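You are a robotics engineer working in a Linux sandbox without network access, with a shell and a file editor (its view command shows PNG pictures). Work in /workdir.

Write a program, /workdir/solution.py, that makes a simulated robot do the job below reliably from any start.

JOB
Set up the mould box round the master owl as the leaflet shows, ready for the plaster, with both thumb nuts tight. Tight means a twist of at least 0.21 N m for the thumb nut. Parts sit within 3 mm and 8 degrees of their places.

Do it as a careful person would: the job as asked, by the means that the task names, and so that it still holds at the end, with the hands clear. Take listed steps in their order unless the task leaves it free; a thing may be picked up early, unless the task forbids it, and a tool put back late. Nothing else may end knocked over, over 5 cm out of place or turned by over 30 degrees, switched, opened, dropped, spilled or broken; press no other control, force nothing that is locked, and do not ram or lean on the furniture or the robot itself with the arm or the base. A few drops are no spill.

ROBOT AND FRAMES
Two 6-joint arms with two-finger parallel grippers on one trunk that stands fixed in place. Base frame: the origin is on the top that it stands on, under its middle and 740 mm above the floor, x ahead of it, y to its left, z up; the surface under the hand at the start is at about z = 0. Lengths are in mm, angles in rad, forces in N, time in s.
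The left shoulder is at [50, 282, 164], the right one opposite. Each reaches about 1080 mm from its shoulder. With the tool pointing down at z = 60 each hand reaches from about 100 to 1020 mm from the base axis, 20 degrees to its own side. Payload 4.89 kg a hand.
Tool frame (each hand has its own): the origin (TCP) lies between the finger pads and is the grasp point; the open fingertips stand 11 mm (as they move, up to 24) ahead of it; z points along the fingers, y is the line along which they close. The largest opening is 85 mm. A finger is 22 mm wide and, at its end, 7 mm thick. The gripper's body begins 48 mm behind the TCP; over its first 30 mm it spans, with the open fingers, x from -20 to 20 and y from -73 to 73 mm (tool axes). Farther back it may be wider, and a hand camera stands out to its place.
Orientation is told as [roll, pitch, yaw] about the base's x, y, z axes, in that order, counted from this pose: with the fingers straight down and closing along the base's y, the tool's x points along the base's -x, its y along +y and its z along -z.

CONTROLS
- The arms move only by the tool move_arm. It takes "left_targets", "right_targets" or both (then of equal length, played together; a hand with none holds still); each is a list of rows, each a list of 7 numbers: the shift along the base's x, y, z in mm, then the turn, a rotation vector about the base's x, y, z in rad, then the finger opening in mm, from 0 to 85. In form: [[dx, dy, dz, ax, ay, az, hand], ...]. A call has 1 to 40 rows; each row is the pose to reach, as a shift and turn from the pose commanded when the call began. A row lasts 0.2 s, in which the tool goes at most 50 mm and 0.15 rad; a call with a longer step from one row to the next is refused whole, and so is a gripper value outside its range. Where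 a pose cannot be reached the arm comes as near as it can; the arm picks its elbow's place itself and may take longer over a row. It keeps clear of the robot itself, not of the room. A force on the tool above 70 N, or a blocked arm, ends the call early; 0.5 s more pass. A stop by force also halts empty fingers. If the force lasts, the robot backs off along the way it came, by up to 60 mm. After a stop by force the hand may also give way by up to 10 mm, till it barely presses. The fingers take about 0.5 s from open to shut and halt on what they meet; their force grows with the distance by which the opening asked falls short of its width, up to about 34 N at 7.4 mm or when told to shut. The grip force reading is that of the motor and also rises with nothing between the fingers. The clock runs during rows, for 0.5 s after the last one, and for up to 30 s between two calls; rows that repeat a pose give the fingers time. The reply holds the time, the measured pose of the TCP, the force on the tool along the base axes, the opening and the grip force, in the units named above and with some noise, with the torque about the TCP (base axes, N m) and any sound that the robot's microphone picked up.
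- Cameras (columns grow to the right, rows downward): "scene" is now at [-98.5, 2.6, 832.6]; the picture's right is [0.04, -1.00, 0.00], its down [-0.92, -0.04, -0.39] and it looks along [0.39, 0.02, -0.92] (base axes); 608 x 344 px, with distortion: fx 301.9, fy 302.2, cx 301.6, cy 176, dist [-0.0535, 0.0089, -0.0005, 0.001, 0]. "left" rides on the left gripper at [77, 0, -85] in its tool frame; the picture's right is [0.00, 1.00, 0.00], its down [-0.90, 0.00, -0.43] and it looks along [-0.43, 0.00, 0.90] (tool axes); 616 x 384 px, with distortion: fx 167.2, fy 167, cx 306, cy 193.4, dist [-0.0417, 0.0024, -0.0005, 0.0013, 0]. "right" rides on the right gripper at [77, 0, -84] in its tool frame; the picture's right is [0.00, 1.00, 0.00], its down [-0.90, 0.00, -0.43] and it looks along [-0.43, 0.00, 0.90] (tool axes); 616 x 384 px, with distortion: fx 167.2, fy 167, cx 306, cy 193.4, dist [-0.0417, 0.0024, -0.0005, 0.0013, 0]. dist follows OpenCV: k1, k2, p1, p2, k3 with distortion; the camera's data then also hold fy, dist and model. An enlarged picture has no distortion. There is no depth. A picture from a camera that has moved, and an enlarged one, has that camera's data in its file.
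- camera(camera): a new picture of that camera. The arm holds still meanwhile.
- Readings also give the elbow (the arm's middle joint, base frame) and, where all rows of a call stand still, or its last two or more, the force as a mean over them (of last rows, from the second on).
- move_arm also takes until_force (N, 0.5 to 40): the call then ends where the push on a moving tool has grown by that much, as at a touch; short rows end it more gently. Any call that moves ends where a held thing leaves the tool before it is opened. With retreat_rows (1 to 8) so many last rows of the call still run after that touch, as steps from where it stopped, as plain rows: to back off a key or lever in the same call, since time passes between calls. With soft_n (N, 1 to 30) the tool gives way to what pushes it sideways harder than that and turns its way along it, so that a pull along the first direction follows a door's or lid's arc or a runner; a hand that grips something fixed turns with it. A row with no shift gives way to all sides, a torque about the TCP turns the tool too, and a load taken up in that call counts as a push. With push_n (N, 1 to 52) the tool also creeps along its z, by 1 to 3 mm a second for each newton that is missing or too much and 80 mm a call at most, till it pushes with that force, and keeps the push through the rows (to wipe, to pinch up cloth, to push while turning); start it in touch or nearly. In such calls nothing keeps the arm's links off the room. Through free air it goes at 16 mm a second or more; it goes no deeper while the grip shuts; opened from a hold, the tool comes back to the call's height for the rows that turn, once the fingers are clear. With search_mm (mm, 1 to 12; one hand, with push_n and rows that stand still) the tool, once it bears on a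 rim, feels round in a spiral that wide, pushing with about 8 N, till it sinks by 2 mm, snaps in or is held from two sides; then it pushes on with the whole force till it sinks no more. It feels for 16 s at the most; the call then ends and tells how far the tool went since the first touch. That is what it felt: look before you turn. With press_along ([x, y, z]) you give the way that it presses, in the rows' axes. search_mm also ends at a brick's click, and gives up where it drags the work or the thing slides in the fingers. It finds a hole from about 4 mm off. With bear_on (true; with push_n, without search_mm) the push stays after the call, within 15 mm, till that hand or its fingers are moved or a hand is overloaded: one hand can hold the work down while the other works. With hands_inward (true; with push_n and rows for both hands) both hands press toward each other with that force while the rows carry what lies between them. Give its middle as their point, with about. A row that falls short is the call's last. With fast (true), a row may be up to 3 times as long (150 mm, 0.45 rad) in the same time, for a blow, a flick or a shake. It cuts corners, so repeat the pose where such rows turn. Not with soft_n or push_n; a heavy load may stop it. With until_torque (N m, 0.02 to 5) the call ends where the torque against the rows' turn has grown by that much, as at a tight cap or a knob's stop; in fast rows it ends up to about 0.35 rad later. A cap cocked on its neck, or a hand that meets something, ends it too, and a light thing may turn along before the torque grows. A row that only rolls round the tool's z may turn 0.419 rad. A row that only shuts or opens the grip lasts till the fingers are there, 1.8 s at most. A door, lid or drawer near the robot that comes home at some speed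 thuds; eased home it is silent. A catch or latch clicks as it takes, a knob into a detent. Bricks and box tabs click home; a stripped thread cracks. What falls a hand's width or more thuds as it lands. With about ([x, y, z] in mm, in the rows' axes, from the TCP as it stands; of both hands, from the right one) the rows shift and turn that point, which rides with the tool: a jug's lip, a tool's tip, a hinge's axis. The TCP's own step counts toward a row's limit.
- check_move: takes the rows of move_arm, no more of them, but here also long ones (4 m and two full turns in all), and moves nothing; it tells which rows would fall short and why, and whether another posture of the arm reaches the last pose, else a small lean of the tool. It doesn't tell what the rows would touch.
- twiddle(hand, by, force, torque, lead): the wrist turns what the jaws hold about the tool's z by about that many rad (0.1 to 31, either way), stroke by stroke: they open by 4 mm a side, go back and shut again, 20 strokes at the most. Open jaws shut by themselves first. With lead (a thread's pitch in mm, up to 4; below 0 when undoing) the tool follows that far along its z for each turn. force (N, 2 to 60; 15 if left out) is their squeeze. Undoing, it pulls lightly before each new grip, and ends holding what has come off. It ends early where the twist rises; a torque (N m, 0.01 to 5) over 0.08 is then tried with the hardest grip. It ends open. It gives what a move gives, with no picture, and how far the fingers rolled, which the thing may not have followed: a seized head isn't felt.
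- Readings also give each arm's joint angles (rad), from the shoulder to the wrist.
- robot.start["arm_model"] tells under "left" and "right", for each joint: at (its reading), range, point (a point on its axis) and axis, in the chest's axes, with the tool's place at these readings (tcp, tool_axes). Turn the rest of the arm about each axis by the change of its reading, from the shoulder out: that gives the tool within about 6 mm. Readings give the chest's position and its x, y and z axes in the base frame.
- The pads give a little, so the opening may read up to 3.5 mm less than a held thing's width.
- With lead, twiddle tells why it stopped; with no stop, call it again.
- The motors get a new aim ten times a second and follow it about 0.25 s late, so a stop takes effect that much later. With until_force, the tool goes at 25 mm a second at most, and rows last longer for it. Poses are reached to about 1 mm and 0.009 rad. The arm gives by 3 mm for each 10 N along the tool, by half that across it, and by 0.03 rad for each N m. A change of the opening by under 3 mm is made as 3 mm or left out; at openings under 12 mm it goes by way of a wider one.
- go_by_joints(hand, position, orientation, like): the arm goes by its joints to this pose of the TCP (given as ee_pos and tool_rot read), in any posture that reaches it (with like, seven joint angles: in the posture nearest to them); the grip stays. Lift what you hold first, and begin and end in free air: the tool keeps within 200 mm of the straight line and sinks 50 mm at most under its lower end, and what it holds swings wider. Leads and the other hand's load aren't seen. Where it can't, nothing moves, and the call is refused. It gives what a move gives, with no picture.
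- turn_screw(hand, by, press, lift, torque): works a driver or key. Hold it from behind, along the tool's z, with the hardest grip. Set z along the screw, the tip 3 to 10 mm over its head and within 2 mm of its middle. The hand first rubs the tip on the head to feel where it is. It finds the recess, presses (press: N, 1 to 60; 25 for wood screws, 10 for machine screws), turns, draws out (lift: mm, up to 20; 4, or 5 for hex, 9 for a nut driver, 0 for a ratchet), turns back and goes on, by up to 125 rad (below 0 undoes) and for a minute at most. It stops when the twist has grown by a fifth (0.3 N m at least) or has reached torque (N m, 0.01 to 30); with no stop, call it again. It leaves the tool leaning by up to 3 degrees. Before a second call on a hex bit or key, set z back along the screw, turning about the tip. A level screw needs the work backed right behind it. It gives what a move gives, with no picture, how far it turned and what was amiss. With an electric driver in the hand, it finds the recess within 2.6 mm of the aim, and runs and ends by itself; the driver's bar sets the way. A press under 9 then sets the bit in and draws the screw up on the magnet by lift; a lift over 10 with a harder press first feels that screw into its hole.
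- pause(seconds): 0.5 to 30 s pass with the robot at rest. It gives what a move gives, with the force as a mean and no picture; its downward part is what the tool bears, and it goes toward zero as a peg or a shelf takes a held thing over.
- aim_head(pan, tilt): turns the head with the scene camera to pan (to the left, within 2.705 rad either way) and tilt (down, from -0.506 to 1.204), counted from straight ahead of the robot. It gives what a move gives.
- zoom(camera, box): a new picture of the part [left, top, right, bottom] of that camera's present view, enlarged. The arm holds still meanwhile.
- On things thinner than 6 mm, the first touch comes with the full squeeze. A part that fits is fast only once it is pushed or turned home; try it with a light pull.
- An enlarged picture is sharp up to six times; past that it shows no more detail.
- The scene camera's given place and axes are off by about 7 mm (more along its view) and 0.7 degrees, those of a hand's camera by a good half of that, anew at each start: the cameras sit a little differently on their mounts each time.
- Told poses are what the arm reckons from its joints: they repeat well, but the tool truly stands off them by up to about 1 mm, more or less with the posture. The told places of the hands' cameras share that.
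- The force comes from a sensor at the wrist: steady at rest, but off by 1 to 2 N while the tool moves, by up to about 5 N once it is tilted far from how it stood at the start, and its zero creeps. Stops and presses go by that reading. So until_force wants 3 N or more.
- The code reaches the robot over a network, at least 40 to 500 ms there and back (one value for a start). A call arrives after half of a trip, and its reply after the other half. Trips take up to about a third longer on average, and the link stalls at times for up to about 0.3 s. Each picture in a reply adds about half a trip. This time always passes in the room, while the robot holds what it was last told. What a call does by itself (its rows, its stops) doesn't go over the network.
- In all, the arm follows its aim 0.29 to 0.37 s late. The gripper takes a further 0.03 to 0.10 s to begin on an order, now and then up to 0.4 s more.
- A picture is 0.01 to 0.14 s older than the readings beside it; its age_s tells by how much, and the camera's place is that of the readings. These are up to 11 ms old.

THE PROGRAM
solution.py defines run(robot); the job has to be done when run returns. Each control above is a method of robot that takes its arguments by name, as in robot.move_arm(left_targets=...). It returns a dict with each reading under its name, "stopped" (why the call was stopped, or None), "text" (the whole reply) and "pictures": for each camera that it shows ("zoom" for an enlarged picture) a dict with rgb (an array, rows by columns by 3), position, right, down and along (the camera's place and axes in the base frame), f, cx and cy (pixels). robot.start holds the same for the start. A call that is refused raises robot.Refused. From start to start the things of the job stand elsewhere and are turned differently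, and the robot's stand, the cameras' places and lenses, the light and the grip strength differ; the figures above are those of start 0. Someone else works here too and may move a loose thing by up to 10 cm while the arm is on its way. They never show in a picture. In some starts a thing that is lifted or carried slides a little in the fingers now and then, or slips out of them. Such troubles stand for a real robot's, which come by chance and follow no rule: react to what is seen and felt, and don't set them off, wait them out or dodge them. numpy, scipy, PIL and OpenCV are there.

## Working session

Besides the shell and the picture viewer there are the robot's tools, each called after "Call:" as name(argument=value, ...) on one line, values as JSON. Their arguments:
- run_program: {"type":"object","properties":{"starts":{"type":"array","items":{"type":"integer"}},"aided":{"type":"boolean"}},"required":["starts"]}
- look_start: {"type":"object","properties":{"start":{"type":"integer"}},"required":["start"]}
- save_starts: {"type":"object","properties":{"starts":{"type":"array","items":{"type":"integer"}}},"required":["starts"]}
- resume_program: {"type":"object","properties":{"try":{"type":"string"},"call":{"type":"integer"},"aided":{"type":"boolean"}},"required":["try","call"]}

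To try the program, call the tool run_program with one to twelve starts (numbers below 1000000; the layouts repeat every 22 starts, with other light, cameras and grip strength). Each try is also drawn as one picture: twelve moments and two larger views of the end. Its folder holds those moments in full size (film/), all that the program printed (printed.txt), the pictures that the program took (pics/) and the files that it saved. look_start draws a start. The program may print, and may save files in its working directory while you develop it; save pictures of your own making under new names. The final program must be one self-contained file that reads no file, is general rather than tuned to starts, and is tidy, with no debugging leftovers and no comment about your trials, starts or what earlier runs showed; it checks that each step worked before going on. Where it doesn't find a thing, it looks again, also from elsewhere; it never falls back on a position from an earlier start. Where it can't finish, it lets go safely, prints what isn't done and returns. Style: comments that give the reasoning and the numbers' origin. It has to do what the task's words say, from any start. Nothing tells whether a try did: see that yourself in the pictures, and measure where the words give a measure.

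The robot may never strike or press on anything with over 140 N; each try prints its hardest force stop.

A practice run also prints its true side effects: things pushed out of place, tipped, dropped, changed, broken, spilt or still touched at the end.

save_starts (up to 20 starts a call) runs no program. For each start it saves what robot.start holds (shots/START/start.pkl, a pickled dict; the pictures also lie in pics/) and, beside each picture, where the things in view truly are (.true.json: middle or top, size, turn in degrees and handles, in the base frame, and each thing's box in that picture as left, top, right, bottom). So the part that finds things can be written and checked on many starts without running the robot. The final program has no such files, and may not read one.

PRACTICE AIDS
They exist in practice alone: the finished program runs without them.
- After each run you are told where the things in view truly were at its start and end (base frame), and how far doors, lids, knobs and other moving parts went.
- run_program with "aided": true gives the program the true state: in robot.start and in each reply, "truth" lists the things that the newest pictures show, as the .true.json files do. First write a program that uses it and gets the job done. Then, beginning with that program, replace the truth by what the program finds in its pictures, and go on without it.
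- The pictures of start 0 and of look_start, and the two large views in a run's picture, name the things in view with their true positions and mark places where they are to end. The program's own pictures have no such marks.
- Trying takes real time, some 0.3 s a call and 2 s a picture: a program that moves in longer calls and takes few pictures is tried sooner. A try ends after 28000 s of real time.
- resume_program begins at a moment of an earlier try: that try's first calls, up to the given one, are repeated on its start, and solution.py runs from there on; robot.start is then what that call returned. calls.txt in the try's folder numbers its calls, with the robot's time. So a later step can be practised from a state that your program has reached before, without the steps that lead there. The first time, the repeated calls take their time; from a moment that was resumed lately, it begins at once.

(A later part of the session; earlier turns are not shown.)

```bash
cd /workdir/dev; cat c_shapes.py d_view.py e_find.py
```

```text
# ----------------------------------------------------------------------------
# Shapes: unions of convex pieces, plus lines that lie in their faces.
# ----------------------------------------------------------------------------

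def ring(x, y, z, a, b=None, start=0.0, end=2 * PI, n=25):
    t = np.linspace(start, end, n)
    return np.c_[x + a * np.cos(t), y + (b or a) * np.sin(t), np.full(n, z)]


def lathe(profile, x=0.0):
    """A convex turned piece from (radius, height) pairs."""
    return np.vstack([ring(x, 0, z, r, n=33)[:-1] for r, z in profile])


def prism(outline, z0, z1):
    return np.array([(x, y, z) for x, y in outline for z in (z0, z1)], float)


def brick(x, y, z):
    return corners(*box(x, y, z))


def egg(middle, radii, bluntness=2.0, roll=0.0):
    """An ellipsoid round the x axis; a bluntness over 2 makes its flanks straighter."""
    t = np.linspace(-PI / 2, PI / 2, 15)
    along = np.sign(t) * np.abs(np.sin(t)) ** (2 / bluntness)
    across = np.abs(np.cos(t)) ** (2 / bluntness)
    round_x = np.linspace(0, 2 * PI, 24, endpoint=False)
    points = np.array([(a, r * np.cos(w), r * np.sin(w)) for a, r in zip(along, across) for w in round_x])
    return apply(pose(middle, (roll, 0, 0)), np.unique(points.round(5), axis=0) * radii)


class Shape:
    """Holds points along all edges that a picture may show, `step` mm apart.
    A line is (points, normal of the face that it lies in)."""

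    def __init__(self, pieces, lines=(), step=1.5, rounded=False):
        hulls = [ConvexHull(piece) for piece in pieces]
        self.pieces = [hull.points[hull.vertices] for hull in hulls]
        self.planes = [np.unique(hull.equations.round(5), axis=0) for hull in hulls]
        self.cloud = np.vstack(self.pieces)
        self.middle = (self.cloud.min(0) + self.cloud.max(0)) / 2
        self.radius = np.linalg.norm(self.cloud - self.middle, axis=1).max()
        self.boxes = [self._box_round(piece) for piece in self.pieces]
        samples = [self._hull_edges(hull, i, step) for i, hull in enumerate(hulls)]
        for points, normal in lines:
            normals = np.tile(normal, (len(points) - 1, 1))
            samples.append(self._along(points[:-1], points[1:], normals, normals, step))
        self.points, self.ways, self.left, self.right = np.split(np.vstack(samples), 4, axis=1)
        # Facets under 25 degrees apart stand for a round face, which shows only its outline.
        bend = (self.left * self.right).sum(1)
        self.sharp = ((bend < np.cos(np.radians(25))) | (bend > 1 - 1e-9)) & (not rounded)

    @staticmethod
    def _box_round(piece):
        low, high = piece.min(0), piece.max(0)
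        radii = np.linalg.norm((piece - (low + high) / 2)[:, :2], axis=1)
        return box(*zip(low, high), round_=radii.max() < 0.51 * (high - low)[:2].min())

    @staticmethod
    def _along(a, b, left, right, step):
        count = np.maximum(np.round(np.linalg.norm(b - a, axis=1) / step), 1).astype(int)
        edge = np.repeat(np.arange(len(a)), count)
        share = np.concatenate([(np.arange(n) + 0.5) / n for n in count])[:, None]
        return np.hstack([a[edge] + share * (b - a)[edge], unit(b - a)[edge], left[edge], right[edge]])

    def _hull_edges(self, hull, index, step):
        face, k = np.nonzero(hull.neighbors > np.arange(len(hull.simplices))[:, None])
        left, right = hull.equations[face, :3], hull.equations[hull.neighbors[face, k], :3]
        a, b = (hull.points[hull.simplices[face, (k + i) % 3]] for i in (1, 2))
        bent = (left * right).sum(1) < 1 - 1e-5
        samples = self._along(a[bent], b[bent], left[bent], right[bent], step)
        for i, planes in enumerate(self.planes):       # seams between pieces do not show
            if i != index:
                samples = samples[(samples[:, :3] @ planes[:, :3].T + planes[:, 3]).max(1) > 0.05]
        return samples

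    def hides(self, points, eye, grow):
        """Which points lie behind this shape grown by so many mm; all in the shape's frame."""
        hidden = np.zeros(len(points), bool)
        for planes in self.planes:
            start = points @ planes[:, :3].T + planes[:, 3] - grow
            fall = start - (planes[:, :3] @ eye + planes[:, 3] - grow)
            cross = start / np.where(np.abs(fall) < 1e-9, 1e-9, fall)
            enter = np.where(fall >= 0, cross, 0).max(1)
            leave = np.where(fall < 0, cross, 1).min(1)
            hidden |= np.maximum(enter, 0) < np.minimum(leave, 1)
        return hidden

    def edges_seen_from(self, eye):
        sight = unit(eye - self.points)
        left, right = (sight * self.left).sum(1), (sight * self.right).sum(1)
        outline = (left > 0) != (right > 0)
        seen = np.nonzero(outline | (self.sharp & (np.minimum(left, right) > 0.05)))[0]
        seen = seen[~self.hides(self.points[seen], eye, -0.2)]
        return self.points[seen], self.ways[seen]


# All sizes below were measured in enlarged hand-camera pictures of the parts.
# A part's origin lies under its middle, with x along its length.

PLATE_TOP, GROOVE_FLOOR, BOX_TOP, SCREW_TOP = 22.0, 14.0, 84.0, 113.6
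CLAY_HEIGHT = 16.0
POST_X, GROOVE_Y, NOTCH_X = 98.0, 50.0, 74.0
SLOT = 4.35                     # half the width of the grooves and notches; boards are 8 thick
STUD_HOLES = ((-54.0, 33.0), (50.0, 33.0))
CLAW_HOLE_X = 9.0


def base_shape():
    """The painted owl's head points to -x, which tells the base's two ends apart."""
    pieces = [brick((-120, 120), (-78, 78), (2, PLATE_TOP))]
    lines = [ring(-38.5, 0, PLATE_TOP, 16.2, 18.15, 0.7, 2 * PI - 0.7)]
    for s in (-1, 1):
        pieces += [lathe([(9, PLATE_TOP), (9, BOX_TOP)], s * POST_X),
                   lathe([(4, BOX_TOP), (4, SCREW_TOP - 1), (3, SCREW_TOP)], s * POST_X)]
        groove = np.array([(1, 1), (-1, 1), (-1, -1), (1, -1), (1, 1)]) * (95.5, SLOT) + (0, s * GROOVE_Y)
        lines += [np.c_[groove, np.full(5, PLATE_TOP)],
                  ring(-1.4, 0, PLATE_TOP, 28.05, 20.55, s * 0.7, s * 2.5, 13),
                  ring(26, s * 12.55, PLATE_TOP, 5, 10.25, -s * 1.2, s * 2.8, 13)]
    return Shape(pieces, [(line, UP) for line in lines], step=3.0)


def clay_shape(side):
    """The half that lies at +y (side 1) or -y. Its origin is that of the whole bed.
    The outline is cut into convex slices where its inner edge turns inward."""
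    inner = [[(-69, 0.3), (-55.3, 0.3), (-51.8, 13)], [(-51.8, 13), (-44, 19.2)], [(-44, 19.2), (-27, 20), (-13, 21.6)],
             [(-13, 21.6), (12.2, 22.6), (18.2, 25.6)], [(18.2, 25.6), (30.4, 25.6)],
             [(30.4, 25.6), (30.9, 8.9), (69, 16)]]
    flip = np.array([1, side, 1])
    pieces = [prism(edge + [(edge[-1][0], 45.1), (edge[0][0], 45.1)], 0, CLAY_HEIGHT) * flip for edge in inner]
    lines = [(ring(x, y, CLAY_HEIGHT, 4.8) * flip, UP) for x, y in STUD_HOLES]
    lines += [(ring(x, 34, z, 3.4) * flip, way) for x in (-25, 20) for z, way in ((CLAY_HEIGHT, UP), (0, -UP))]
    return Shape(pieces, lines, step=2.0)


def board_shape(length, height, notch_at, notch_z):
    """A board with two notches that span the heights notch_z."""
    rest = (0, notch_z[0]) if notch_z[0] else (notch_z[1], height)
    spans = [(-length / 2, -notch_at - SLOT), (-notch_at + SLOT, notch_at - SLOT), (notch_at + SLOT, length / 2)]
    return Shape([brick((-length / 2, length / 2), (-4, 4), rest)]
                 + [brick(span, (-4, 4), notch_z) for span in spans], step=2.0)


def owl_shape():
    """It lies on its back: head at -x, body, beak and two feet."""
    return Shape([egg((-26.1, 0, 14.8), (14.8, 17.2, 16)), egg((11, 0, 15.7), (24, 20.2, 16.2), 2.35),
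                  egg((-20, 0, 29.5), (3, 8, 9))]
                 + [egg((37.3, s * 12.7, 24), (4.75, 5.5, 11), roll=-s * 0.68) for s in (-1, 1)],
                 step=3.0, rounded=True)


def plug_shape():
    return Shape([prism([(-18.3, -8), (18.3, -14.8), (18.3, 14.8), (-18.3, 8)], 0, 26)])


def stud_shape():
    return Shape([lathe([(3.3, 0), (4.4, 1.9), (4.4, 10.2)]),
                  lathe([(7.4, 10.2), (7.2, 18.8), (5.5, 22.8)])], step=1.0)


def claw_shape():
    """A bar on two feet; the toe that hooks over the short board is at -x."""
    return Shape([brick((-26.9, 26.9), (-11.9, 11.9), (6, 17))]
                 + [brick((s * 20.1, s * 26.9), (-11.9, 11.9), (0, 6)) for s in (-1, 1)],
                 [(ring(CLAW_HOLE_X, 0, 17, 4.8), UP), (ring(CLAW_HOLE_X, 0, 6, 4.8), -UP)])


def nut_shape():
    """A chamfered knob with twelve lobes, on a boss. Every other lobe belongs to one convex piece."""
    turns = np.arange(12)[:, None] * PI / 6 + np.linspace(0, PI / 6, 7)
    lobes = (14.5 - 0.5 * np.cos(12 * turns))[..., None] * np.dstack([np.cos(turns), np.sin(turns)])
    halves = [np.vstack(lobes[i::2]) for i in (0, 1)]
    return Shape([lathe([(9, 0), (9, 5.3)])]
                 + [np.vstack([prism(half, 6.4, 16.3), prism(0.94 * half, 5.3, 17.4)]) for half in halves],
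                 [(ring(0, 0, 17.4, 4.3, n=49), UP), (ring(0, 0, 0, 4.3, n=49), -UP)])


def leaflet_shape():
    """A panel on a prop, leaning back by 31 degrees; its origin is the middle of its foot."""
    shape = Shape([np.array([(x, y, z) for x in (-210, 210) for y, z in ((0, 3), (160, 265), (193, 3))])], step=5.0)
    shape.boxes = moved(pose(turn=(-np.radians(31), 0, 0)), [box((-210, 210), (0, 160), (0, 310))])
    return shape


def joined(*placed, step):
    return Shape([apply(T, piece) for shape, T in placed for piece in shape.pieces], step=step)

# ----------------------------------------------------------------------------
# Pictures, and fitting a shape's edges to them.
# ----------------------------------------------------------------------------

def camera_pose(picture):
    T = np.eye(4)
    T[:3, :3] = Rotation.from_matrix(np.c_[picture["right"], picture["down"], picture["along"]]).as_matrix()
    T[:3, 3] = picture["position"]
    return T


def fill(clouds, size):
    canvas = np.zeros((size[1], size[0]), np.uint8)
    for pixels in clouds:
        cv2.fillConvexPoly(canvas, cv2.convexHull((np.clip(pixels, -3e4, 3e4) * 8).astype(np.int32)), 1, shift=3)
    return canvas


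def grown(mask, pixels):
    width = 2 * int(round(pixels)) + 1
    return cv2.dilate(mask.astype(np.uint8), cv2.getStructuringElement(cv2.MORPH_ELLIPSE, (width, width))) > 0


class View:
    """A picture without distortion, with its camera's pose."""

    def __init__(self, rgb, T, f, centre):
        # The told centre counts from the picture's corner; pixel indices count from a pixel's middle.
        self.rgb, self.T, self.f, self.centre = rgb, T, f, np.array(centre) - 0.5
        self.size = np.array(rgb.shape[1::-1])
        self.smooth = cv2.GaussianBlur(rgb.astype(np.float32), (0, 0), 0.7)
        # Most pixels lie on plain faces, so the median step between them is the grain.
        grain = np.median(np.linalg.norm(self.smooth[::3, 2:] - self.smooth[::3, :-2], axis=2))
        self.faintest_edge = max(5.0, 2.2 * grain)
        self.blocked = np.zeros(rgb.shape[:2], bool)    # where the robot itself is in the picture

    @property
    def eye(self):
        return self.T[:3, 3]

    def project(self, points):
        c = apply(inv(self.T), points)
        return c[..., :2] / np.maximum(c[..., 2:], 1.0) * self.f + self.centre

    def on_level(self, pixels, z):
        """Where the sight lines of these pixels meet the height z (far off if they do not)."""
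        flat_rays = (np.asarray(pixels, float) - self.centre) / self.f
        rays = np.concatenate([flat_rays, np.ones_like(flat_rays[..., :1])], -1) @ self.T[:3, :3].T
        return self.eye + rays * (z - self.eye[2]) / np.minimum(rays[..., 2:], -1e-3)

    def pixels_per_mm(self, point):
        return self.f / max(apply(inv(self.T), point)[2], 1.0)

    def inside(self, pixels, border=0.0):
        return ((pixels > border) & (pixels < self.size - 1 - border)).all(-1)

    def at(self, mask, points):
        """The mask's value where these points appear; False outside the picture."""
        pixels = self.project(points)
        column, row = np.clip(pixels.round().astype(int), 0, self.size - 1).T
        return mask[row, column] & self.inside(pixels, 3)

    def outline(self, pieces):
        """The mask of the pixels that these convex pieces cover."""
        clouds = []
        for piece in pieces:
            depth = apply(inv(self.T), piece)[:, 2:] - 10       # what is nearer than 10 mm is cut off
            ahead = depth[:, 0] > 0
            a, b = depth[ahead, None], depth[~ahead]
            cuts = (piece[~ahead] * a - piece[ahead, None] * b) / (a - b)
            if ahead.any():
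                clouds.append(self.project(np.vstack([piece[ahead], cuts.reshape(-1, 3)])))
        return fill(clouds, self.size) > 0

    def edges_near(self, pixels, along, reach):
        """For each pixel, the offset across `along` to the likeliest edge within reach."""
        across = np.c_[-along[:, 1], along[:, 0]]
        steps = np.arange(-int(reach) - 2, int(reach) + 3)
        grid = pixels[:, None] + steps[:, None] * across[:, None]
        strips = [(grid + k * along[:, None]).astype(np.float32) for k in (-1.5, 0, 1.5)]
        colour = sum(cv2.remap(self.smooth, s[..., 0], s[..., 1], cv2.INTER_LINEAR,
                               borderMode=cv2.BORDER_REPLICATE) for s in strips) / 3
        rise = np.linalg.norm(colour[:, 2:] - colour[:, :-2], axis=2)
        before, here, after, steps = rise[:, :-2], rise[:, 1:-1], rise[:, 2:], steps[2:-2]
        peak = (here >= before) & (here >= after) & (here > self.faintest_edge)
        # The square root keeps a glaring edge from outbidding a fair one that is nearer.
        merit = peak * np.sqrt(here) * np.exp(-(steps / reach) ** 2)
        at = np.arange(len(pixels)), merit.argmax(1)
        bend = np.minimum(before[at] - 2 * here[at] + after[at], -1e-6)
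        offset = steps[at[1]] + np.clip(0.5 * (before[at] - after[at]) / bend, -0.5, 0.5)
        return across, offset, peak[at]


def visible_edges(shape, T, view, others):
    """The shape's edge points that this view can show; `others` are (shape, pose) in the way."""
    points, ways = shape.edges_seen_from(apply(inv(T), view.eye))
    world = apply(T, points)
    # Edges at the table drown in their own shadow.
    keep = view.at(~view.blocked, world) & (world[:, 2] > 2.5)
    for other, at in others:
        index = np.nonzero(keep)[0]
        keep[index] = ~other.hides(apply(inv(at), world[index]), apply(inv(at), view.eye), 0.8)
    return points[keep], ways[keep]


def edge_offsets(points, ways, T, view, reach):
    pixels = view.project(apply(T, points))
    along = unit(view.project(apply(T, points + 0.2 * ways)) - pixels)
    return (pixels, *view.edges_near(pixels, along, reach))


def fit(shape, guess, view, doubt, reach, others=(), pivot=None):
    """Moves a shape from `guess` until its edges lie on those in the view.
    doubt: how far the guess may be off in the six ways of the frame `pivot` (mm, rad).
    reach: how far to look for edges at first (mm).
    Returns the pose and the share of its visible edges that the picture bears out."""
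    middle = apply(guess, shape.middle)
    pivot = pose(middle) if pivot is None else pivot
    scale = view.pixels_per_mm(middle)
    firmness = np.diag(1 / np.array(doubt, float) ** 2)
    change, T = np.zeros(6), guess
    for i, pixels_off in enumerate(np.geomspace(max(reach * scale, 3), 2.5, 7)):
        if i % 3 == 0:
            points, ways = visible_edges(shape, T, view, others)
        if len(points) < 20:
            return T, 0.0
        pixels, across, offset, found = edge_offsets(points, ways, T, view, pixels_off)
        target = (pixels * across).sum(1) + offset
        # Neighbouring points err alike: all together count as 30 measurements good to 0.15 mm.
        trust = 30 / len(points) / max(0.15 * scale, 0.4) ** 2
        for _ in range(3):
            world = apply(T, points)
            c = apply(inv(view.T), world)
            miss = target - (view.project(world) * across).sum(1)
            slope = np.c_[across, -(across * c[:, :2]).sum(1) / c[:, 2]] * view.f / c[:, 2:]
            slope = slope @ view.T[:3, :3].T @ pivot[:3, :3]
            J = np.c_[slope, np.cross(apply(inv(pivot), world), slope)]
            weight = trust * found / (1 + (miss / max(pixels_off / 3.5, 0.7)) ** 2)
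            change += np.linalg.solve(J.T * weight @ J + firmness, J.T @ (weight * miss) - firmness @ change)
            T = pivot @ pose(change[:3], change[3:]) @ inv(pivot) @ guess
    # The shapes are true to about 0.4 mm, and an edge is placed to about a pixel.
    near = max(1.2, 0.4 * scale)
    _, _, offset, found = edge_offsets(points, ways, T, view, near + 1)
    return T, float(np.mean(found & (np.abs(offset) < near)))


def best_fit(shape, guesses, view, doubt, reach, others=(), pivot=None):
    """Tries the guesses, the likeliest first, until one fits beyond doubt. A later one has to fit clearly better."""
    best = guesses[0], 0.0
    for guess in guesses:
        T, edges = fit(shape, guess, view, doubt, reach, others, pivot)
        best = (T, edges) if edges > best[1] + 0.06 else best
        if best[1] > 0.85:
            break
    return best

# ----------------------------------------------------------------------------
# Finding things: blobs of a thing's colour, matched by outline, confirmed by edges.
# ----------------------------------------------------------------------------

class Colours:
    """A view's colours as log(R/G) and log(G/B), counted from the table's own, which
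    cancels the camera's cast; and its brightness over that of the table nearby."""

    def __init__(self, view, free):
        log = np.log(view.smooth + 4)
        tint = -np.diff(log, axis=2)
        sample, centre = tint[::3, ::3][free[::3, ::3]], np.array([0.09, 0.22])     # beige
        for radius in (0.18, 0.1, 0.06):
            near = sample[np.linalg.norm(sample - centre, axis=1) < radius]
            centre = np.median(near, axis=0) if len(near) > 200 else centre
        self.red, self.yellow = np.moveaxis(tint - centre, 2, 0)
        self.table = np.hypot(self.red, self.yellow) < 0.09
        weight = (self.table & free)[::8, ::8].astype(np.float32) + 1e-4
        blur = 8 * max(view.pixels_per_mm(view.on_level(view.size / 2, 0)), 1)      # 64 mm, wider than a shadow
        level = cv2.GaussianBlur(weight * log[::8, ::8, 1], (0, 0), blur) / cv2.GaussianBlur(weight, (0, 0), blur)
        self.light = np.exp(log[..., 1] - cv2.resize(level, tuple(view.size)))
        self.grey = (np.abs(self.red + 0.1) < 0.17) & (self.yellow < -0.07) & (self.yellow > -0.42)


# Each limit lies midway between the colour clusters that the things form.
COLOUR = {
    "green": lambda c: (c.red < -0.28) & (c.yellow > -0.1),
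    "yellow": lambda c: (c.yellow > 0.33) & (c.red < 0.45 * c.yellow),
    "clay": lambda c: (c.red > 0.2) & (c.yellow > 0.17 * c.red) & (c.yellow < 1.3 * c.red),
    "red": lambda c: (c.red > 0.27) & (c.yellow < 0.25 * c.red),
    "blue": lambda c: (c.red + c.yellow < -0.36) & (c.yellow < -0.1),
    "wood": lambda c: (c.red > 0.03) & (c.red < 0.25) & (c.yellow > 0.07) & (c.yellow < 0.4),
    "white": lambda c: c.grey & (c.light > 0.62),
    "black": lambda c: (c.red < 0.08) & (c.red > -0.3) & (c.yellow < 0) & (c.light < 0.55 + 0.2 * c.grey),
    "grey": lambda c: c.grey & (c.yellow < -0.11),
    "not table": lambda c: ~c.table,
}


def slide(shape, poses, view, votes, way, size):
    """Slides the shape's outline in each pose over the view, by up to `way` pixels, at a scale
    that makes its radius `size` pixels. A pixel votes 1 if it has the thing's colour, -1 if not
    and 0 if it is hidden. The poses share their middle. Returns (merit, best pose) for each."""
    middle = apply(poses[0], shape.middle)
    pixel, shrink = view.project(middle), size / (shape.radius * view.pixels_per_mm(middle))
    edge = int(1.5 * size)
    half = np.round(np.multiply(way, shrink)).astype(int) + edge
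    window = cv2.warpAffine(votes, np.c_[np.eye(2) * shrink, half - pixel * shrink], tuple(2 * half + 1))
    matches = []
    for T in poses:
        clouds = [(view.project(apply(T, piece)) - pixel) * shrink + edge for piece in shape.pieces]
        body = fill(clouds, (2 * edge + 1,) * 2)
        stencil = (1.4 * body - 0.4 * grown(body, size / 10)).astype(np.float32)
        _, most, _, corner = cv2.minMaxLoc(cv2.matchTemplate(window, stencil, cv2.TM_CCORR))
        end = view.on_level(pixel + (np.add(corner, edge) - half) / shrink, middle[2])
        matches.append((most / max(body.sum(), 1), shifted(T, end - middle)))
    return matches


def turned(T, about, yaws):
    """The pose turned about the upright through one of its own points."""
    x, y, _ = apply(T, about)
    return [flat(x, y, yaw) @ flat(-x, -y) @ T for yaw in yaws]


def guesses(kind, rest, view, votes, blob):
    """The two likeliest poses for a blob: the best, and the best that faces the other way."""
    shape, (left, top, width, height) = kind.mark, blob
    middle = apply(rest, shape.middle)
    start = view.on_level((left + width / 2, top + height / 2), middle[2])
    radius = shape.radius * view.pixels_per_mm(start)
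    step = PI / 24                          # moves the rim by 3 of the 22 pixels in the radius
    poses = turned(shifted(rest, start - middle), shape.middle, np.arange(*kind.turns, step))
    matches = sorted(slide(shape, poses, view, votes, (width / 2 + radius / 2, height / 2 + radius / 2), 22),
                     key=lambda match: -match[0])
    best = [matches[0][1]]
    best += [T for _, T in matches if angle(T, best[0]) > PI / 2][:1]
    fine = np.linspace(-step, step, 9)
    return [max(slide(shape, turned(T, shape.middle, fine), view, votes, (radius / 4,) * 2, 55),
                key=lambda match: match[0])[1] for T in best]


def quality_of(kind, T, edges, view, coloured, free):
    """0 unless enough of the thing is in view, has its colour, stands out from what is
    round it and shows its edges; 1 if all that is wholly so."""
    shown = view.at(free, apply(T, kind.mark.points)).mean()
    if shown < 0.4 or edges < 0.45:
        return 0.0
    body = view.outline([apply(T, piece) for piece in kind.mark.pieces])
    rim = grown(body, 4 * view.pixels_per_mm(T[:3, 3])) & ~body
    cover, spill = ((coloured & free & area).sum() / max((free & area).sum(), 1) for area in (body, rim))
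    return (cover > 0.55 and spill < 0.45) * shown * (cover - spill + 2 * edges) / 3


LEVEL = (1e-3, 1e-5, 1e-5)      # doubt about the height and tilt of a thing that rests on the table


def spot(kinds, most, view, colours, free, others, level=LEVEL):
    """Up to `most` things of these kinds, which share a colour, in the `free` pixels of a view,
    as (quality, kind, pose), the best first. Their pixels are taken out of `free`."""
    coloured = COLOUR[kinds[0].colour](colours)
    found, count = [], -1
    while count < len(found) < most:        # things that touch form one blob, so look again
        count, trials = len(found), []
        votes = cv2.blur(np.where(free, np.where(coloured, 1, -1), 0).astype(np.float32), (3, 3))
        for *blob, area in cv2.connectedComponentsWithStats((votes > 0.3).astype(np.uint8))[2][1:]:
            scale = view.pixels_per_mm(view.on_level(np.add(blob[:2], np.divide(blob[2:], 2)), 0))
            if area < 0.12 * (kinds[0].mark.radius * scale) ** 2:
                continue
            for kind, rest in [(kind, rest) for kind in kinds for rest in kind.rests]:
                reach = 1.5 + 0.03 * kind.shape.radius
                for guess in guesses(kind, rest, view, votes, blob):
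                    T, edges = fit(kind.shape, guess, view, (reach, reach, *level, 0.1), reach, others)
                    trials.append((quality_of(kind, T, edges, view, coloured, free), edges, kind, T))
        for quality, edges, kind, T in sorted(trials, key=lambda trial: -trial[0]):
            if quality > 0.5 and len(found) < most and quality_of(kind, T, edges, view, coloured, free) > 0.8 * quality:
                found.append((quality, kind, T))
                body = view.outline([apply(T, piece) for piece in kind.shape.pieces])
                free &= ~grown(body, 2 * view.pixels_per_mm(T[:3, 3]))
    return found
```

```bash
cd /workdir/dev; cat z_debug.py off.py tl.py ed.py build.sh res.sh lg.sh sh.py slides.py; ls /workdir /workdir/runs /workdir/shots
```

```text
# ---- development only ----
import pickle, time, traceback, os
from PIL import Image
np.set_printoptions(precision=2, suppress=True, linewidth=170)
DBG = dict(n=0, calls=0, t=0.0, job=None, pics=0, edges=0, cpu=0)
def rel(A, B):
    D = inv(A) @ B
    return '(%.2f %.2f %.2f | %.0f %.0f %.0f)' % (*D[:3, 3], *(1000 * turn_of(D)))
def log(*a):
    with open('log.txt', 'a') as f: print('[%d %.0fs]' % (DBG['calls'], DBG['t']), *a, file=f)
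def say(*a): log(*a); print('[%d]' % DBG['calls'], *a, flush=True)
class Spy:
    def __init__(self, robot): self.robot, self.start, self.Refused = robot, robot.start, robot.Refused
    def __getattr__(self, control): return lambda **k: call(self.robot, control, **k)
_rig_init = Rig.__init__
def rig_init(self, robot): _rig_init(self, Spy(robot)); DBG['job'] = self
Rig.__init__ = rig_init
def call(robot, control, **k):
    try: r = getattr(robot, control)(**k)
    except robot.Refused as e: log('REFUSED', control, e); raise
    finally: DBG['calls'] += 1
    DBG['t'] = r.get('time', DBG['t']); DBG['reply'] = r
    opts = {a: b for a, b in k.items() if 'targets' not in a}
    if control == 'check_move':
        if 'every row' not in r['text']: log('CHECK_MOVE', len(next(iter(k.values()))), r['text'][:250])
    elif control not in ('zoom', 'camera', 'aim_head'):
        hand = k.get('hand') or ('left' if 'left_targets' in k else 'right')
        extra = [l for l in r['text'].split('\n') if not l.startswith(('left_', 'right_', 'time', 'chest', 'head')) and 'joints allow' not in l and l.strip()]
        if opts or r['stopped'] or extra:
            log('    ', control, opts, 'z %.2f' % r[hand + '_ee_pos'][2], 'F', r[hand + '_force'], 'M', r[hand + '_ft_torque'], 'w', r[hand + '_grip_width'], '|', ' / '.join(extra).replace('; the commanded pose', '#').split('#')[0].replace('the force on the tool changed by as much as was asked', 'TOUCH')[:400])
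    return r
def wrap(cls, name, after=None, before=None):
    f = getattr(cls, name, None)
    if f is None: return
    def g(self, *a, **k):
        s = before(self, *a, **k) if before else None
        t = time.process_time(); r = None
        try:
            r = f(self, *a, **k); return r
        finally:
            DBG['cpu'] = time.process_time() - t
            if after:
                try: after(self, s, r, *a, **k)
                except Exception as e: log('debug hook', name, repr(e))
    setattr(cls, name, g)
def snap(self, name, things, view=None):
    view = view or DBG['view']; im = view.rgb.copy(); DBG['pics'] += 1
    im[view.blocked] = im[view.blocked] * 0.8 + (0, 0, 40)
    for t in things:
        if t.T is not None:
            for u in view.project(apply(t.T, visible_edges(t.kind.shape, t.T, view, self.occluders(t))[0])):
                cv2.circle(im, tuple(int(x * 8) for x in u), 5, (255, 0, 255), -1, cv2.LINE_AA, 3)
    n = 'd%03d_%s' % (DBG['calls'], name.replace(' ', '_'))
    Image.fromarray(im).save(n + '.jpg', quality=85)
    if view.size[0] < 700:
        pickle.dump(dict(png=cv2.imencode('.jpg', view.rgb[..., ::-1], [cv2.IMWRITE_JPEG_QUALITY, 97])[1], T=view.T, f=view.f, centre=view.centre, blocked=np.packbits(view.blocked), things=[(t.kind.name, t.T) for t in self.things], before=DBG.get('before'),
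                     focus=[self.things.index(t) for t in things], arms={h: (a.tool, a.q, a.width, a.grip) for h, a in self.arms.items()}), open(n + '.pkl', 'wb'))
def keep(self, s, r, *a, **k): DBG['view'] = r; DBG['before'] = [t.T for t in self.things]
wrap(Rig, 'hand_view', keep); wrap(Rig, 'scene_view', keep)
_best_fit = best_fit
def best_fit(*a, **k):
    r = _best_fit(*a, **k); DBG['edges'] = r[1]; return r
_spot = spot
def spot(*a, **k):
    r = _spot(*a, **k); DBG['edges'] = r[0][0] if r else 0; return r
_lsq = least_squares
def least_squares(*a, **k):
    r = _lsq(*a, **k); log('calib', r.x[:3], 1000 * r.x[3:6], 'tilt', 1000 * r.x[8:10], 'rms %.2f max %.2f n %d' % (r.fun[:-8].std(), np.abs(r.fun[:-8]).max(), len(r.fun) // 24)); return r
def a_survey(self, s, r, view):
    new = [t for t in s if t.T is not None]
    log('survey %.1fs' % DBG['cpu'], 'found', [(t.kind.name, *t.T[:2, 3].round().astype(int).tolist()) for t in new] if len(new) < 6 else len(new), 'missing', [t.kind.name for t in self.missing()]); snap(self, 'survey', new)
wrap(Looker, 'survey', a_survey, lambda self, v: self.missing())
wrap(Looker, 'look_at', None, lambda self, t: log('look_at', t))
wrap(Looker, 'align_scene', lambda self, s, r, *a: log('table', self.table.ravel(), 'base', self.base.T[:2, 3], np.degrees(yaw_of(self.base.T)).round(1)))
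def a_sight(self, s, r, arm, t):
    log('  sight', t.kind.name, 'LOST' if t.T is None else rel(s, t.T), 'q %.2f' % DBG['edges']); snap(self, 'sight_' + t.kind.name, [t])
wrap(Looker, 'sight', a_sight, lambda self, arm, t: t.T)
def a_base(self, s, r, arm, *a):
    log('  base', rel(s, self.base.T), 'z %.2f e %.2f' % (self.base.T[2, 3], DBG['edges'])); snap(self, 'base', [self.base] + [p for p in self.parts if p.done])
wrap(Looker, 'sight_base', a_base, lambda self, arm, *a: self.base.T)
def off_seat(self, part): return rel(part.kind.like(self.seat_of(part), part.T), part.T)
def a_held(self, s, r, arm, *a):
    D = arm.grip @ inv(s[0]); log('  held', rel(pose(), D), 'e %.2f' % DBG['edges'], 'w', arm.width, 'off seat', off_seat(self, s[1])); snap(self, 'held_' + s[1].kind.name, [s[1]])
wrap(Looker, 'sight_held', a_held, lambda self, arm, *a: (arm.grip, arm.held))
wrap(Planner, 'plan', lambda self, s, r, part, *a: log('plan %.1fs' % DBG['cpu'], self.parts.index(part), part.kind.name, part.T[:3, 3].round(), r and (r.arm.hand, 'lean', r.grasp.lean, 'open', r.opening, 'park', r.stance.park[[0, 2]].tolist(), 'seat' if r.to_seat else 'ASIDE')))
wrap(Planner, 'free_place', lambda self, s, r, arm: log('free place %.1fs' % DBG['cpu'], r and r[0][:3, 3]))
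wrap(Job, 'line_up', lambda self, s, r, arm: log('  lined up', off_seat(self, arm.held)))
wrap(Rig, 'route', lambda self, s, r, *a: (r is None or len(r) not in (2, 4) or DBG['cpu'] > 1.5) and log('route', r and len(r), '%.1fs' % DBG['cpu']))
wrap(Rig, 'set_fingers', lambda self, s, r, arm, o: o < arm.width - 3 and log('  grip', arm.width, DBG['reply'][arm.hand + '_gripper_force'], DBG['reply'][arm.hand + '_force']))
wrap(Job, 'insert', lambda self, s, r, arm: log('  PECKS', (DBG['calls'] - DBG['lined'] + 1) // 2))
wrap(Job, 'line_up', lambda self, s, r, arm: DBG.update(lined=DBG['calls']))
wrap(Job, 'let_go', None, lambda self, arm, *a: log('  let go at', off_seat(self, arm.held)))
def a_check(self, s, r, arm, part):
    log('CHECK', self.parts.index(part), part.kind.name, part.done, part.T is not None and off_seat(self, part), 'e %.2f' % DBG['edges']); snap(self, 'check_' + part.kind.name, [part])
wrap(Job, 'check', a_check)
_T = Trouble.__init__
def _init(self, *a): _T(self, *a); log('TROUBLE', *a)
Trouble.__init__ = _init
KINDS = [*CLAYS, OWL, PLUG, STUD, LONG_BOARD, SHORT_BOARD, CLAW, NUT, BASE, BLOCK, RACK, LEAFLET]
def save_state(self, part, *a, **k):
    if any(arm.held for arm in self.arms.values()): return
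    plain = lambda o, skip: {k: v for k, v in vars(o).items() if k not in skip}
    pickle.dump(dict(calls=DBG['calls'], job=plain(self, ('robot', 'arms', 'things', 'parts', 'leaflet', 'base', 'rack', 'block', 'mishaps')), arms={h: plain(a, ()) for h, a in self.arms.items()},
                     things=[plain(t, ('kind', 'hosts', 'seat')) for t in self.things]), open('state_%03d.pkl' % DBG['calls'], 'wb'))
wrap(Job, 'take', None, save_state)
RESUME = None
def resume():
    S = pickle.load(open(RESUME, 'rb')); DBG['calls'] = S['calls']
    def prepare(self):
        vars(self).update(S['job'])
        for h, a in self.arms.items(): vars(a).update(S['arms'][h]); a.read(self.robot.start)
        for t, v in zip(self.things, S['things']): vars(t).update(v)
    Job.prepare = prepare
    return S
_run = run
def run(robot):
    if RESUME:
        S = resume(); robot.start['pictures'] = dict(scene=S['job']['scene_lens'], **{h: a['lens'] for h, a in S['arms'].items()})
    try: _run(robot)
    except BaseException: log(traceback.format_exc()); say(traceback.format_exc().strip().split('\n')[-1])
    say('END %.0f s' % DBG['t'], ''.join('x' if p.done else '.' for p in DBG['job'].parts))
from tl import *
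import numpy as np
def job_from(run,call,g):
    S=pickle.load(open(sorted(glob.glob(f'/workdir/runs/{run}*/state_{call:03d}.pkl'))[0],'rb'))
    class R: start=pickle.load(open('/workdir/shots/0/start.pkl','rb')); Refused=KeyError
    J=g['Job'](R()); vars(J).update(S['job'])
    for h,a in J.arms.items(): vars(a).update(S['arms'][h])
    for t,v in zip(J.things,S['things']): vars(t).update(v)
    return J
ALL=('a_geom','b_arm','c_shapes','d_view','e_find','f_parts','g_rig','h_look','i_job')
np.set_printoptions(precision=2,suppress=True,linewidth=170)
def layout(s,g):
    class R: start=pickle.load(open(f'/workdir/shots/{s}/start.pkl','rb')); Refused=KeyError
    J=g['Job'](R()); L=pickle.load(open(f'/workdir/dev/lay_{s}.pkl','rb')); J.set_table(*L['table'])
    for t,T in zip(J.things,L['T']): t.T=T
    return J
import pickle,sys,glob,time
from PIL import Image
def load(*mods):
    g=sys._getframe(1).f_globals
    for m in mods: exec(compile(open(f'/workdir/dev/{m}.py').read(),m,'exec'),g)
def sheet(ims,cols,path='/tmp/a.png',sc=1):
    import numpy as np,cv2
    h=max(i.shape[0] for i in ims);w=max(i.shape[1] for i in ims);rows=(len(ims)+cols-1)//cols
    W=np.zeros((h*rows,w*cols,3),np.uint8)
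    for k,i in enumerate(ims): W[k//cols*h:k//cols*h+i.shape[0],k%cols*w:k%cols*w+i.shape[1]]=i
    Image.fromarray(cv2.resize(W,None,fx=sc,fy=sc,interpolation=cv2.INTER_AREA)).save(path)
def dots(im,uv,c=(255,0,255)):
    import numpy as np,cv2
    for u in uv: cv2.circle(im,tuple(int(round(x*8)) for x in np.clip(u,-1e4,1e4)),6,c,-1,cv2.LINE_AA,3)
def dview(run,call):
    """the saved debug view of a call; needs a_geom..d_view loaded in the caller"""
    import numpy as np,cv2
    g=sys._getframe(1).f_globals
    f=sorted(glob.glob(f'/workdir/runs/{run}*/d{call:03d}_*.pkl'))[0]; d=pickle.load(open(f,'rb'))
    v=g['View'](cv2.imdecode(d['png'],1)[...,::-1].copy(),d['T'],d['f'],d['centre']+0.5)
    v.blocked=np.unpackbits(d['blocked'])[:v.blocked.size].reshape(v.blocked.shape)>0
    return v,d
def sub(f,*pairs):
    s=open(f).read()
    for a,b in zip(pairs[::2],pairs[1::2]):
        assert s.count(a)==1,(f,s.count(a),a[:70])
        s=s.replace(a,b)
    open(f,'w').write(s)
def between(f,a,b,new):
    s=open(f).read(); i=s.index(a); j=s.index(b,i) if b else len(s)
    open(f,'w').write(s[:i]+new+s[j:])
#!/bin/bash
cd /workdir/dev; cat a_geom.py b_arm.py c_shapes.py d_view.py e_find.py f_parts.py g_rig.py h_look.py i_job.py "$@" > ../solution.py; python -c "
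import runpy,time;t=time.time();runpy.run_path('../solution.py');print('built',round(time.time()-t,1),'s')"; wc -l ../solution.py
#!/bin/bash
# res.sh RUN CALL [extra files]: build a debug program that resumes from a saved state
f=$(ls /workdir/runs/$1*/state_$(printf %03d $2).pkl); echo "RESUME = '$f'" > /tmp/res.py; shift; shift; /workdir/dev/build.sh z_debug.py /tmp/res.py "$@"; echo $f
#!/bin/bash
# lg.sh RUN [from call] [to call]: the log, shortened
cat /workdir/runs/$1*/log.txt | awk -v a=${2:-0} -v b=${3:-99999} '{ if (match($1,/^\[[0-9]+$/)) n=substr($1,2)+0; if (n>=a && n<=b) print }' | sed "s/move_arm //; s/stopped in //; s/'until_force'/uf/; s/, 'press_along': \[0, 0, -1\]//; s/the \(left\|right\) tool went since the first touch/went/; s/ (\(left\|right\) hand)//; s/   */ /g" | cut -c1-${W:-200}
from tl import *
import numpy as np,cv2,os
run=sorted(glob.glob(f'/workdir/runs/{sys.argv[1]}*'))[0];cols=int(sys.argv[2]);sc=float(sys.argv[3])
fs=[f for p in sys.argv[4:] for f in sorted(glob.glob(f'{run}/{p}')) if f[-3:] in('jpg','png')]
ims=[]
for f in fs:
    im=np.array(Image.open(f).convert('RGB'))
    if im.shape[1]>700 and len(fs)>1: im=cv2.resize(im,(616,int(616*im.shape[0]/im.shape[1])),interpolation=cv2.INTER_AREA)
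    cv2.putText(im,os.path.basename(f)[:-4],(4,16),0,.6,(255,255,0),2);ims.append(im)
sheet(ims,cols,sc=sc);print(len(ims))
import sys,glob,re
for f in sorted(sum([glob.glob(f'/workdir/runs/{r}*/log.txt') for r in sys.argv[1:]],[])):
    name=''
    for l in open(f):
        if ' plan ' in l: name=' '.join(l.split('[')[1].split()[4:])
        m=re.search(r'held \((.*?) \| (.*?)\) e (\S+)',l)
        if m:
            t=[float(x) for x in m[1].split()];r=[float(x) for x in m[2].split()]
            if max(map(abs,t))>1.6 or max(map(abs,r))>25 or float(m[3])<.6: print(f.split('/')[3],l.split()[0],name,t,r,m[3])
/workdir:
dev
pics
runs
shots
solution.py
start0

/workdir/runs:
001_start0
003_start0
004_start0
005_start0
006_start0
007_start0
007_start1
007_start10
007_start11
007_start2
007_start3
007_start4
007_start5
007_start6
007_start7
007_start8
007_start9
008_start0
009_start0
010_start0
011_start0
012_start0
013_start0
014_start3
015_start1
015_start2
015_start4
015_start5
016_start5
017_start5
018_start6
018_start7
018_start8
018_start9

/workdir/shots:
0
1
10
11
2
3
4
5
6
7
8
9
```

```bash
cd /workdir/dev; ls ../runs/018_start6 | head -50; ./lg.sh 018_start6 | tail -20; echo; ./lg.sh 018_start7 | head -40; ./lg.sh 018_start7 | tail -50
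```

```text
calls.txt
d011_survey.jpg
d039_survey.jpg
d066_survey.jpg
d069_sight_clay_half.jpg
d069_sight_clay_half.pkl
d077_base.jpg
d077_base.pkl
d078_held_clay_half.jpg
d078_held_clay_half.pkl
d080_base.jpg
d080_base.pkl
d081_held_clay_half.jpg
d081_held_clay_half.pkl
d086_base.jpg
d086_base.pkl
d087_check_clay_half.jpg
d087_check_clay_half.pkl
film
film.png
log.txt
pics
printed.txt
solution.py
state_066.pkl
state_087.pkl
state_088.pkl
 Job(robot).run()
 ~~~~~~~~~~~~~~^^
 File "solution.py", line 1702, in run
 self.assemble(part)
 ~~~~~~~~~~~~~^^^^^^
 File "solution.py", line 1676, in assemble
 _, arm, *_, to_seat = self.take(part, aside=False)
 ~~~~~~~~~^^^^^^^^^^^^^^^^^^^
 File "solution.py", line 1748, in g
 r = f(self, *a, **k); return r
 File "solution.py", line 1544, in take
 pick = self.plan(part, aside)
 File "solution.py", line 1748, in g
 r = f(self, *a, **k); return r
 File "solution.py", line 1497, in plan
 raise Trouble(f"no hand can get at the {part.kind.name}")
<run_path>.Trouble: no hand can get at the clay half

[88 97s] <run_path>.Trouble: no hand can get at the clay half
[88 97s] END 97 s x...............

[11 1s] survey 4.4s found 15 missing ['leaflet', 'claw', 'thumb nut', 'thumb nut']
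[14 13s] CHECK_MOVE 25 left hand would fall short: row 24, 25 (row 24: joint 6 at its end (1 is at the shoulder); short by 3.0 mm and 0.681 rad; another posture of the arm reaches the last pose)
[18 20s] CHECK_MOVE 36 left hand would fall short: row 24, 25, 26, 27, 28, 29, 30, 31, 32, 33, 34, 35, 36 (row 24: joint 6 at its end (1 is at the shoulder); short by 1.0 mm and 2.513 rad; another pos
[30 42s] calib [-3.05 2.45 -5.82] [ 1.61 2.25 -6.04] tilt [-1.05 -0.35] rms 0.18 max 0.54 n 5
[30 42s] table [ -72.18 -546.8 746.29 645.21] base [152.67 95.55] 90.5
[39 42s] survey 2.2s found [('claw', 88, -279), ('thumb nut', 208, 383), ('thumb nut', 194, 300)] missing ['leaflet']
[56 72s] calib [ 0.91 -1.87 -6.61] [-0.91 5.28 0.74] tilt [ 0.13 -0.61] rms 0.14 max 0.49 n 5
[65 72s] survey 0.4s found [] missing ['leaflet']
[65 72s] plan 0.2s 0 clay half [ 328. -185. 0.] ('right', 'lean', 0.0, 'open', 39, 'park', [-0.45, 1.6], 'seat')
[66 72s] CHECK_MOVE 32 right hand would fall short: row 24, 25, 26, 27, 28, 29, 30, 31, 32 (row 24: joint 6 at its end (1 is at the shoulder); short by 3.0 mm and 1.466 rad; another posture of the arm
[69 83s] sight clay half (-2.24 -1.53 -0.00 | -0 0 7) q 1.00
[69 83s] plan 0.2s 0 clay half [ 328. -183. -0.] ('right', 'lean', 0.0, 'open', 39, 'park', [-0.45, 1.6], 'seat')
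[72 89s] {uf: 5} z 27.40 F [-0.4, 0.6, 1.1] M [-0.1, -0.05, 0.02] w 39.5 | 
[73 90s] grip 23.2 30.6 [-1.0, 0.0, 1.3]
[75 92s] CHECK_MOVE 36 right hand would fall short: row 27 (row 27: joint 6 at its end (1 is at the shoulder); short by 9.0 mm and 3.211 rad; another posture of the arm reaches the last pose)
[78 101s] base (1.57 1.31 0.05 | 2 -1 6) z 0.05 e 0.90
[79 101s] held (-1.30 -0.32 0.35 | 0 5 7) e 0.96 w 23.2 off seat (-0.11 -1.66 38.94 | 0 10 -11)
[81 103s] base (0.04 0.22 -0.15 | 1 -0 0) z -0.10 e 0.93
[82 103s] held (-0.07 0.22 -0.11 | -0 0 1) e 0.97 w 23.2 off seat (-0.12 0.38 20.90 | -1 0 -3)
[83 105s] lined up (-0.10 -0.62 17.01 | -1 1 5)
[84 108s] {uf: 5} z 49.60 F [-0.6, 0.0, 2.0] M [-0.03, -0.01, 0.04] w 23.2 | row 9: TOUCH
[84 108s] PECKS 1
[84 108s] let go at (-0.13 0.02 -0.10 | -1 3 -3)
[87 110s] base (-0.21 -0.09 0.03 | -1 0 0) z -0.08 e 0.93
[88 110s] CHECK 0 clay half True (-0.33 0.07 0.15 | 0 -1 -4) e 0.98
[88 110s] plan 0.2s 1 clay half [ 46. -140. 0.] ('right', 'lean', 0.0, 'open', 39, 'park', [-0.45, 1.6], 'seat')
[91 115s] sight clay half (0.84 -0.24 -0.00 | -0 -0 8) q 1.00
[91 115s] plan 0.2s 1 clay half [ 46. -139. -0.] ('right', 'lean', 0.0, 'open', 39, 'park', [-0.45, 1.6], 'seat')
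[94 121s] {uf: 5} z 27.30 F [-0.7, 0.3, 1.4] M [-0.07, -0.1, 0.02] w 39.5 | 
[95 122s] grip 23.2 30.7 [-1.5, -0.2, 3.4]
[99 127s] base (-0.01 -0.18 -0.01 | -2 0 0) z -0.09 e 0.88
[100 127s] held (2.50 -0.33 2.34 | 0 31 -20) e 0.90 w 23.2 off seat (-3.05 0.05 36.77 | -0 36 21)
[102 129s] base (0.09 0.09 -0.01 | -0 -1 -0) z -0.10 e 0.94
[103 129s] held (0.13 -0.21 0.21 | 1 -0 -2) e 0.97 w 23.2 off seat (-0.19 -0.73 20.21 | -1 -2 -5)
[104 131s] lined up (0.15 0.24 17.40 | -1 -3 4)
[105 134s] {uf: 5} z 51.80 F [-0.6, -0.2, 1.2] M [0.0, -0.04, 0.01] w 23.2 | row 9: TOUCH
[105 134s] PECKS 1
[105 134s] let go at (0.04 0.13 0.10 | 1 5 -1)
[108 136s] base (0.06 -0.11 0.07 | 1 1 0) z -0.03 e 0.91
[109 136s] CHECK 1 clay half True (0.52 0.36 0.02 | 1 -2 -2) e 0.98
[391 535s] {uf: 15} z 77.80 F [-0.5, 1.4, 0.0] M [-0.23, -0.03, 0.05] w 45.6 | 
[391 535s] plan 0.4s 14 thumb nut [205. 385. -0.] ('right', 'lean', 0.26, 'open', 45.1, 'park', [-0.2, 1.6], 'ASIDE')
[394 537s] sight thumb nut LOST q 0.00
[394 537s] look_at [205.29 384.74 -0. ]
[397 539s] survey 0.2s found [] missing ['leaflet', 'thumb nut']
[397 539s] TROUBLE there is no room for the arm at its goal
[397 539s] route None 0.0s
[397 539s] look_at [205.29 384.74 -0. ]
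[400 541s] survey 0.2s found [] missing ['leaflet', 'thumb nut']
[400 541s] TROUBLE there is no room for the arm at its goal
[400 541s] route None 0.0s
[400 541s] look_at [205.29 384.74 -0. ]
[403 543s] survey 0.2s found [] missing ['leaflet', 'thumb nut']
[403 543s] TROUBLE there is no room for the arm at its goal
[403 543s] route None 0.0s
[403 543s] Traceback (most recent call last):
 File "solution.py", line 1828, in run
 try: _run(robot)
 ~~~~^^^^^^^
 File "solution.py", line 1708, in run
 Job(robot).run()
 ~~~~~~~~~~~~~~^^
 File "solution.py", line 1702, in run
 self.assemble(part)
 ~~~~~~~~~~~~~^^^^^^
 File "solution.py", line 1676, in assemble
 _, arm, *_, to_seat = self.take(part, aside=False)
 ~~~~~~~~~^^^^^^^^^^^^^^^^^^^
 File "solution.py", line 1748, in g
 r = f(self, *a, **k); return r
 File "solution.py", line 1543, in take
 self.search([part], near=part.last_place)
 ~~~~~~~~~~~^^^^^^^^^^^^^^^^^^^^^^^^^^^^^^
 File "solution.py", line 1241, in search
 self.park(arm)
 ~~~~~~~~~^^^^^
 File "solution.py", line 1124, in park
 self.travel(arm, q)
 ~~~~~~~~~~~^^^^^^^^
 File "solution.py", line 1097, in travel
 way, poses = self.route(arm, goal, max(arm.width, opening or 0), wary), []
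 ~~~~~~~~~~^^^^^^^^^^^^^^^^^^^^^^^^^^^^^^^^^^^^^^^^^^^^^^^
 File "solution.py", line 1748, in g
 r = f(self, *a, **k); return r
 File "solution.py", line 1018, in route
 raise Trouble("there is no room for the arm at its goal")
<run_path>.Trouble: there is no room for the arm at its goal

[403 543s] <run_path>.Trouble: there is no room for the arm at its goal
[403 543s] END 543 s xxxxxxxxxxxxxx..
```

View /workdir/shots/7/pics/000_scene.png

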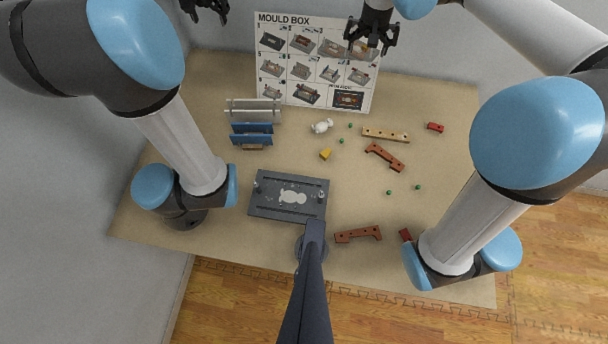

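```bash
cd /workdir/dev; python sh.py 018_start7 2 1 'd011*' 'd039*' 'd065*' 'd397*'; ./lg.sh 018_start7 365 400
```

```text
4
[368 493s] base (-2.68 -1.13 -0.51 | -1 0 -5) z -0.19 e 0.92
[369 493s] held (-0.38 -0.82 1.00 | 2 16 -3) e 0.93 w 54.0 off seat (-1.64 -0.46 60.19 | -17 -4 7)
[371 496s] base (0.07 0.12 0.10 | -0 -0 -0) z -0.09 e 0.90
[372 496s] held (-0.24 0.04 0.63 | -0 -3 -1) e 0.97 w 54.0 off seat (-0.46 0.55 42.59 | 4 4 -0)
[373 498s] lined up (0.99 0.45 38.13 | -5 -6 -1)
[374 502s] {uf: 5} z 108.90 F [-1.2, 0.8, 1.6] M [-0.09, -0.07, -0.02] w 54.0 | row 18: TOUCH
[374 502s] PECKS 1
[374 502s] let go at (-0.21 0.11 -0.91 | 4 2 -1)
[377 505s] base (-0.02 -0.03 -0.00 | 0 0 0) z -0.09 e 0.89
[378 505s] CHECK 13 claw True (-0.16 0.02 -0.86 | 16 -3 3) e 1.00
[378 505s] plan 0.5s 14 thumb nut [208. 383. 0.] ('right', 'lean', 0.26, 'open', 45.1, 'park', [-0.2, 1.6], 'ASIDE')
[380 510s] route 3 0.8s
[381 510s] CHECK_MOVE 24 right hand would fall short: row 18, 19, 20, 21, 22, 23, 24 (row 18: joint 6 at its end (1 is at the shoulder); short by 33.0 mm and 2.217 rad; another posture of the arm reac
[385 523s] sight thumb nut (-1.98 2.68 -0.00 | -0 -0 -5) q 0.82
[385 523s] plan 0.4s 14 thumb nut [205. 385. -0.] ('right', 'lean', 0.26, 'open', 45.1, 'park', [-0.2, 1.6], 'ASIDE')
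[388 529s] {uf: 5} z 29.30 F [0.4, 1.6, 0.8] M [-0.25, 0.05, 0.1] w 44.8 | 
[390 532s] TROUBLE the fingers closed to 0.0 mm on the thumb nut
[391 535s] {uf: 15} z 77.80 F [-0.5, 1.4, 0.0] M [-0.23, -0.03, 0.05] w 45.6 | 
[391 535s] plan 0.4s 14 thumb nut [205. 385. -0.] ('right', 'lean', 0.26, 'open', 45.1, 'park', [-0.2, 1.6], 'ASIDE')
[394 537s] sight thumb nut LOST q 0.00
[394 537s] look_at [205.29 384.74 -0. ]
[397 539s] survey 0.2s found [] missing ['leaflet', 'thumb nut']
[397 539s] TROUBLE there is no room for the arm at its goal
[397 539s] route None 0.0s
[397 539s] look_at [205.29 384.74 -0. ]
[400 541s] survey 0.2s found [] missing ['leaflet', 'thumb nut']
[400 541s] TROUBLE there is no room for the arm at its goal
[400 541s] route None 0.0s
[400 541s] look_at [205.29 384.74 -0. ]
```

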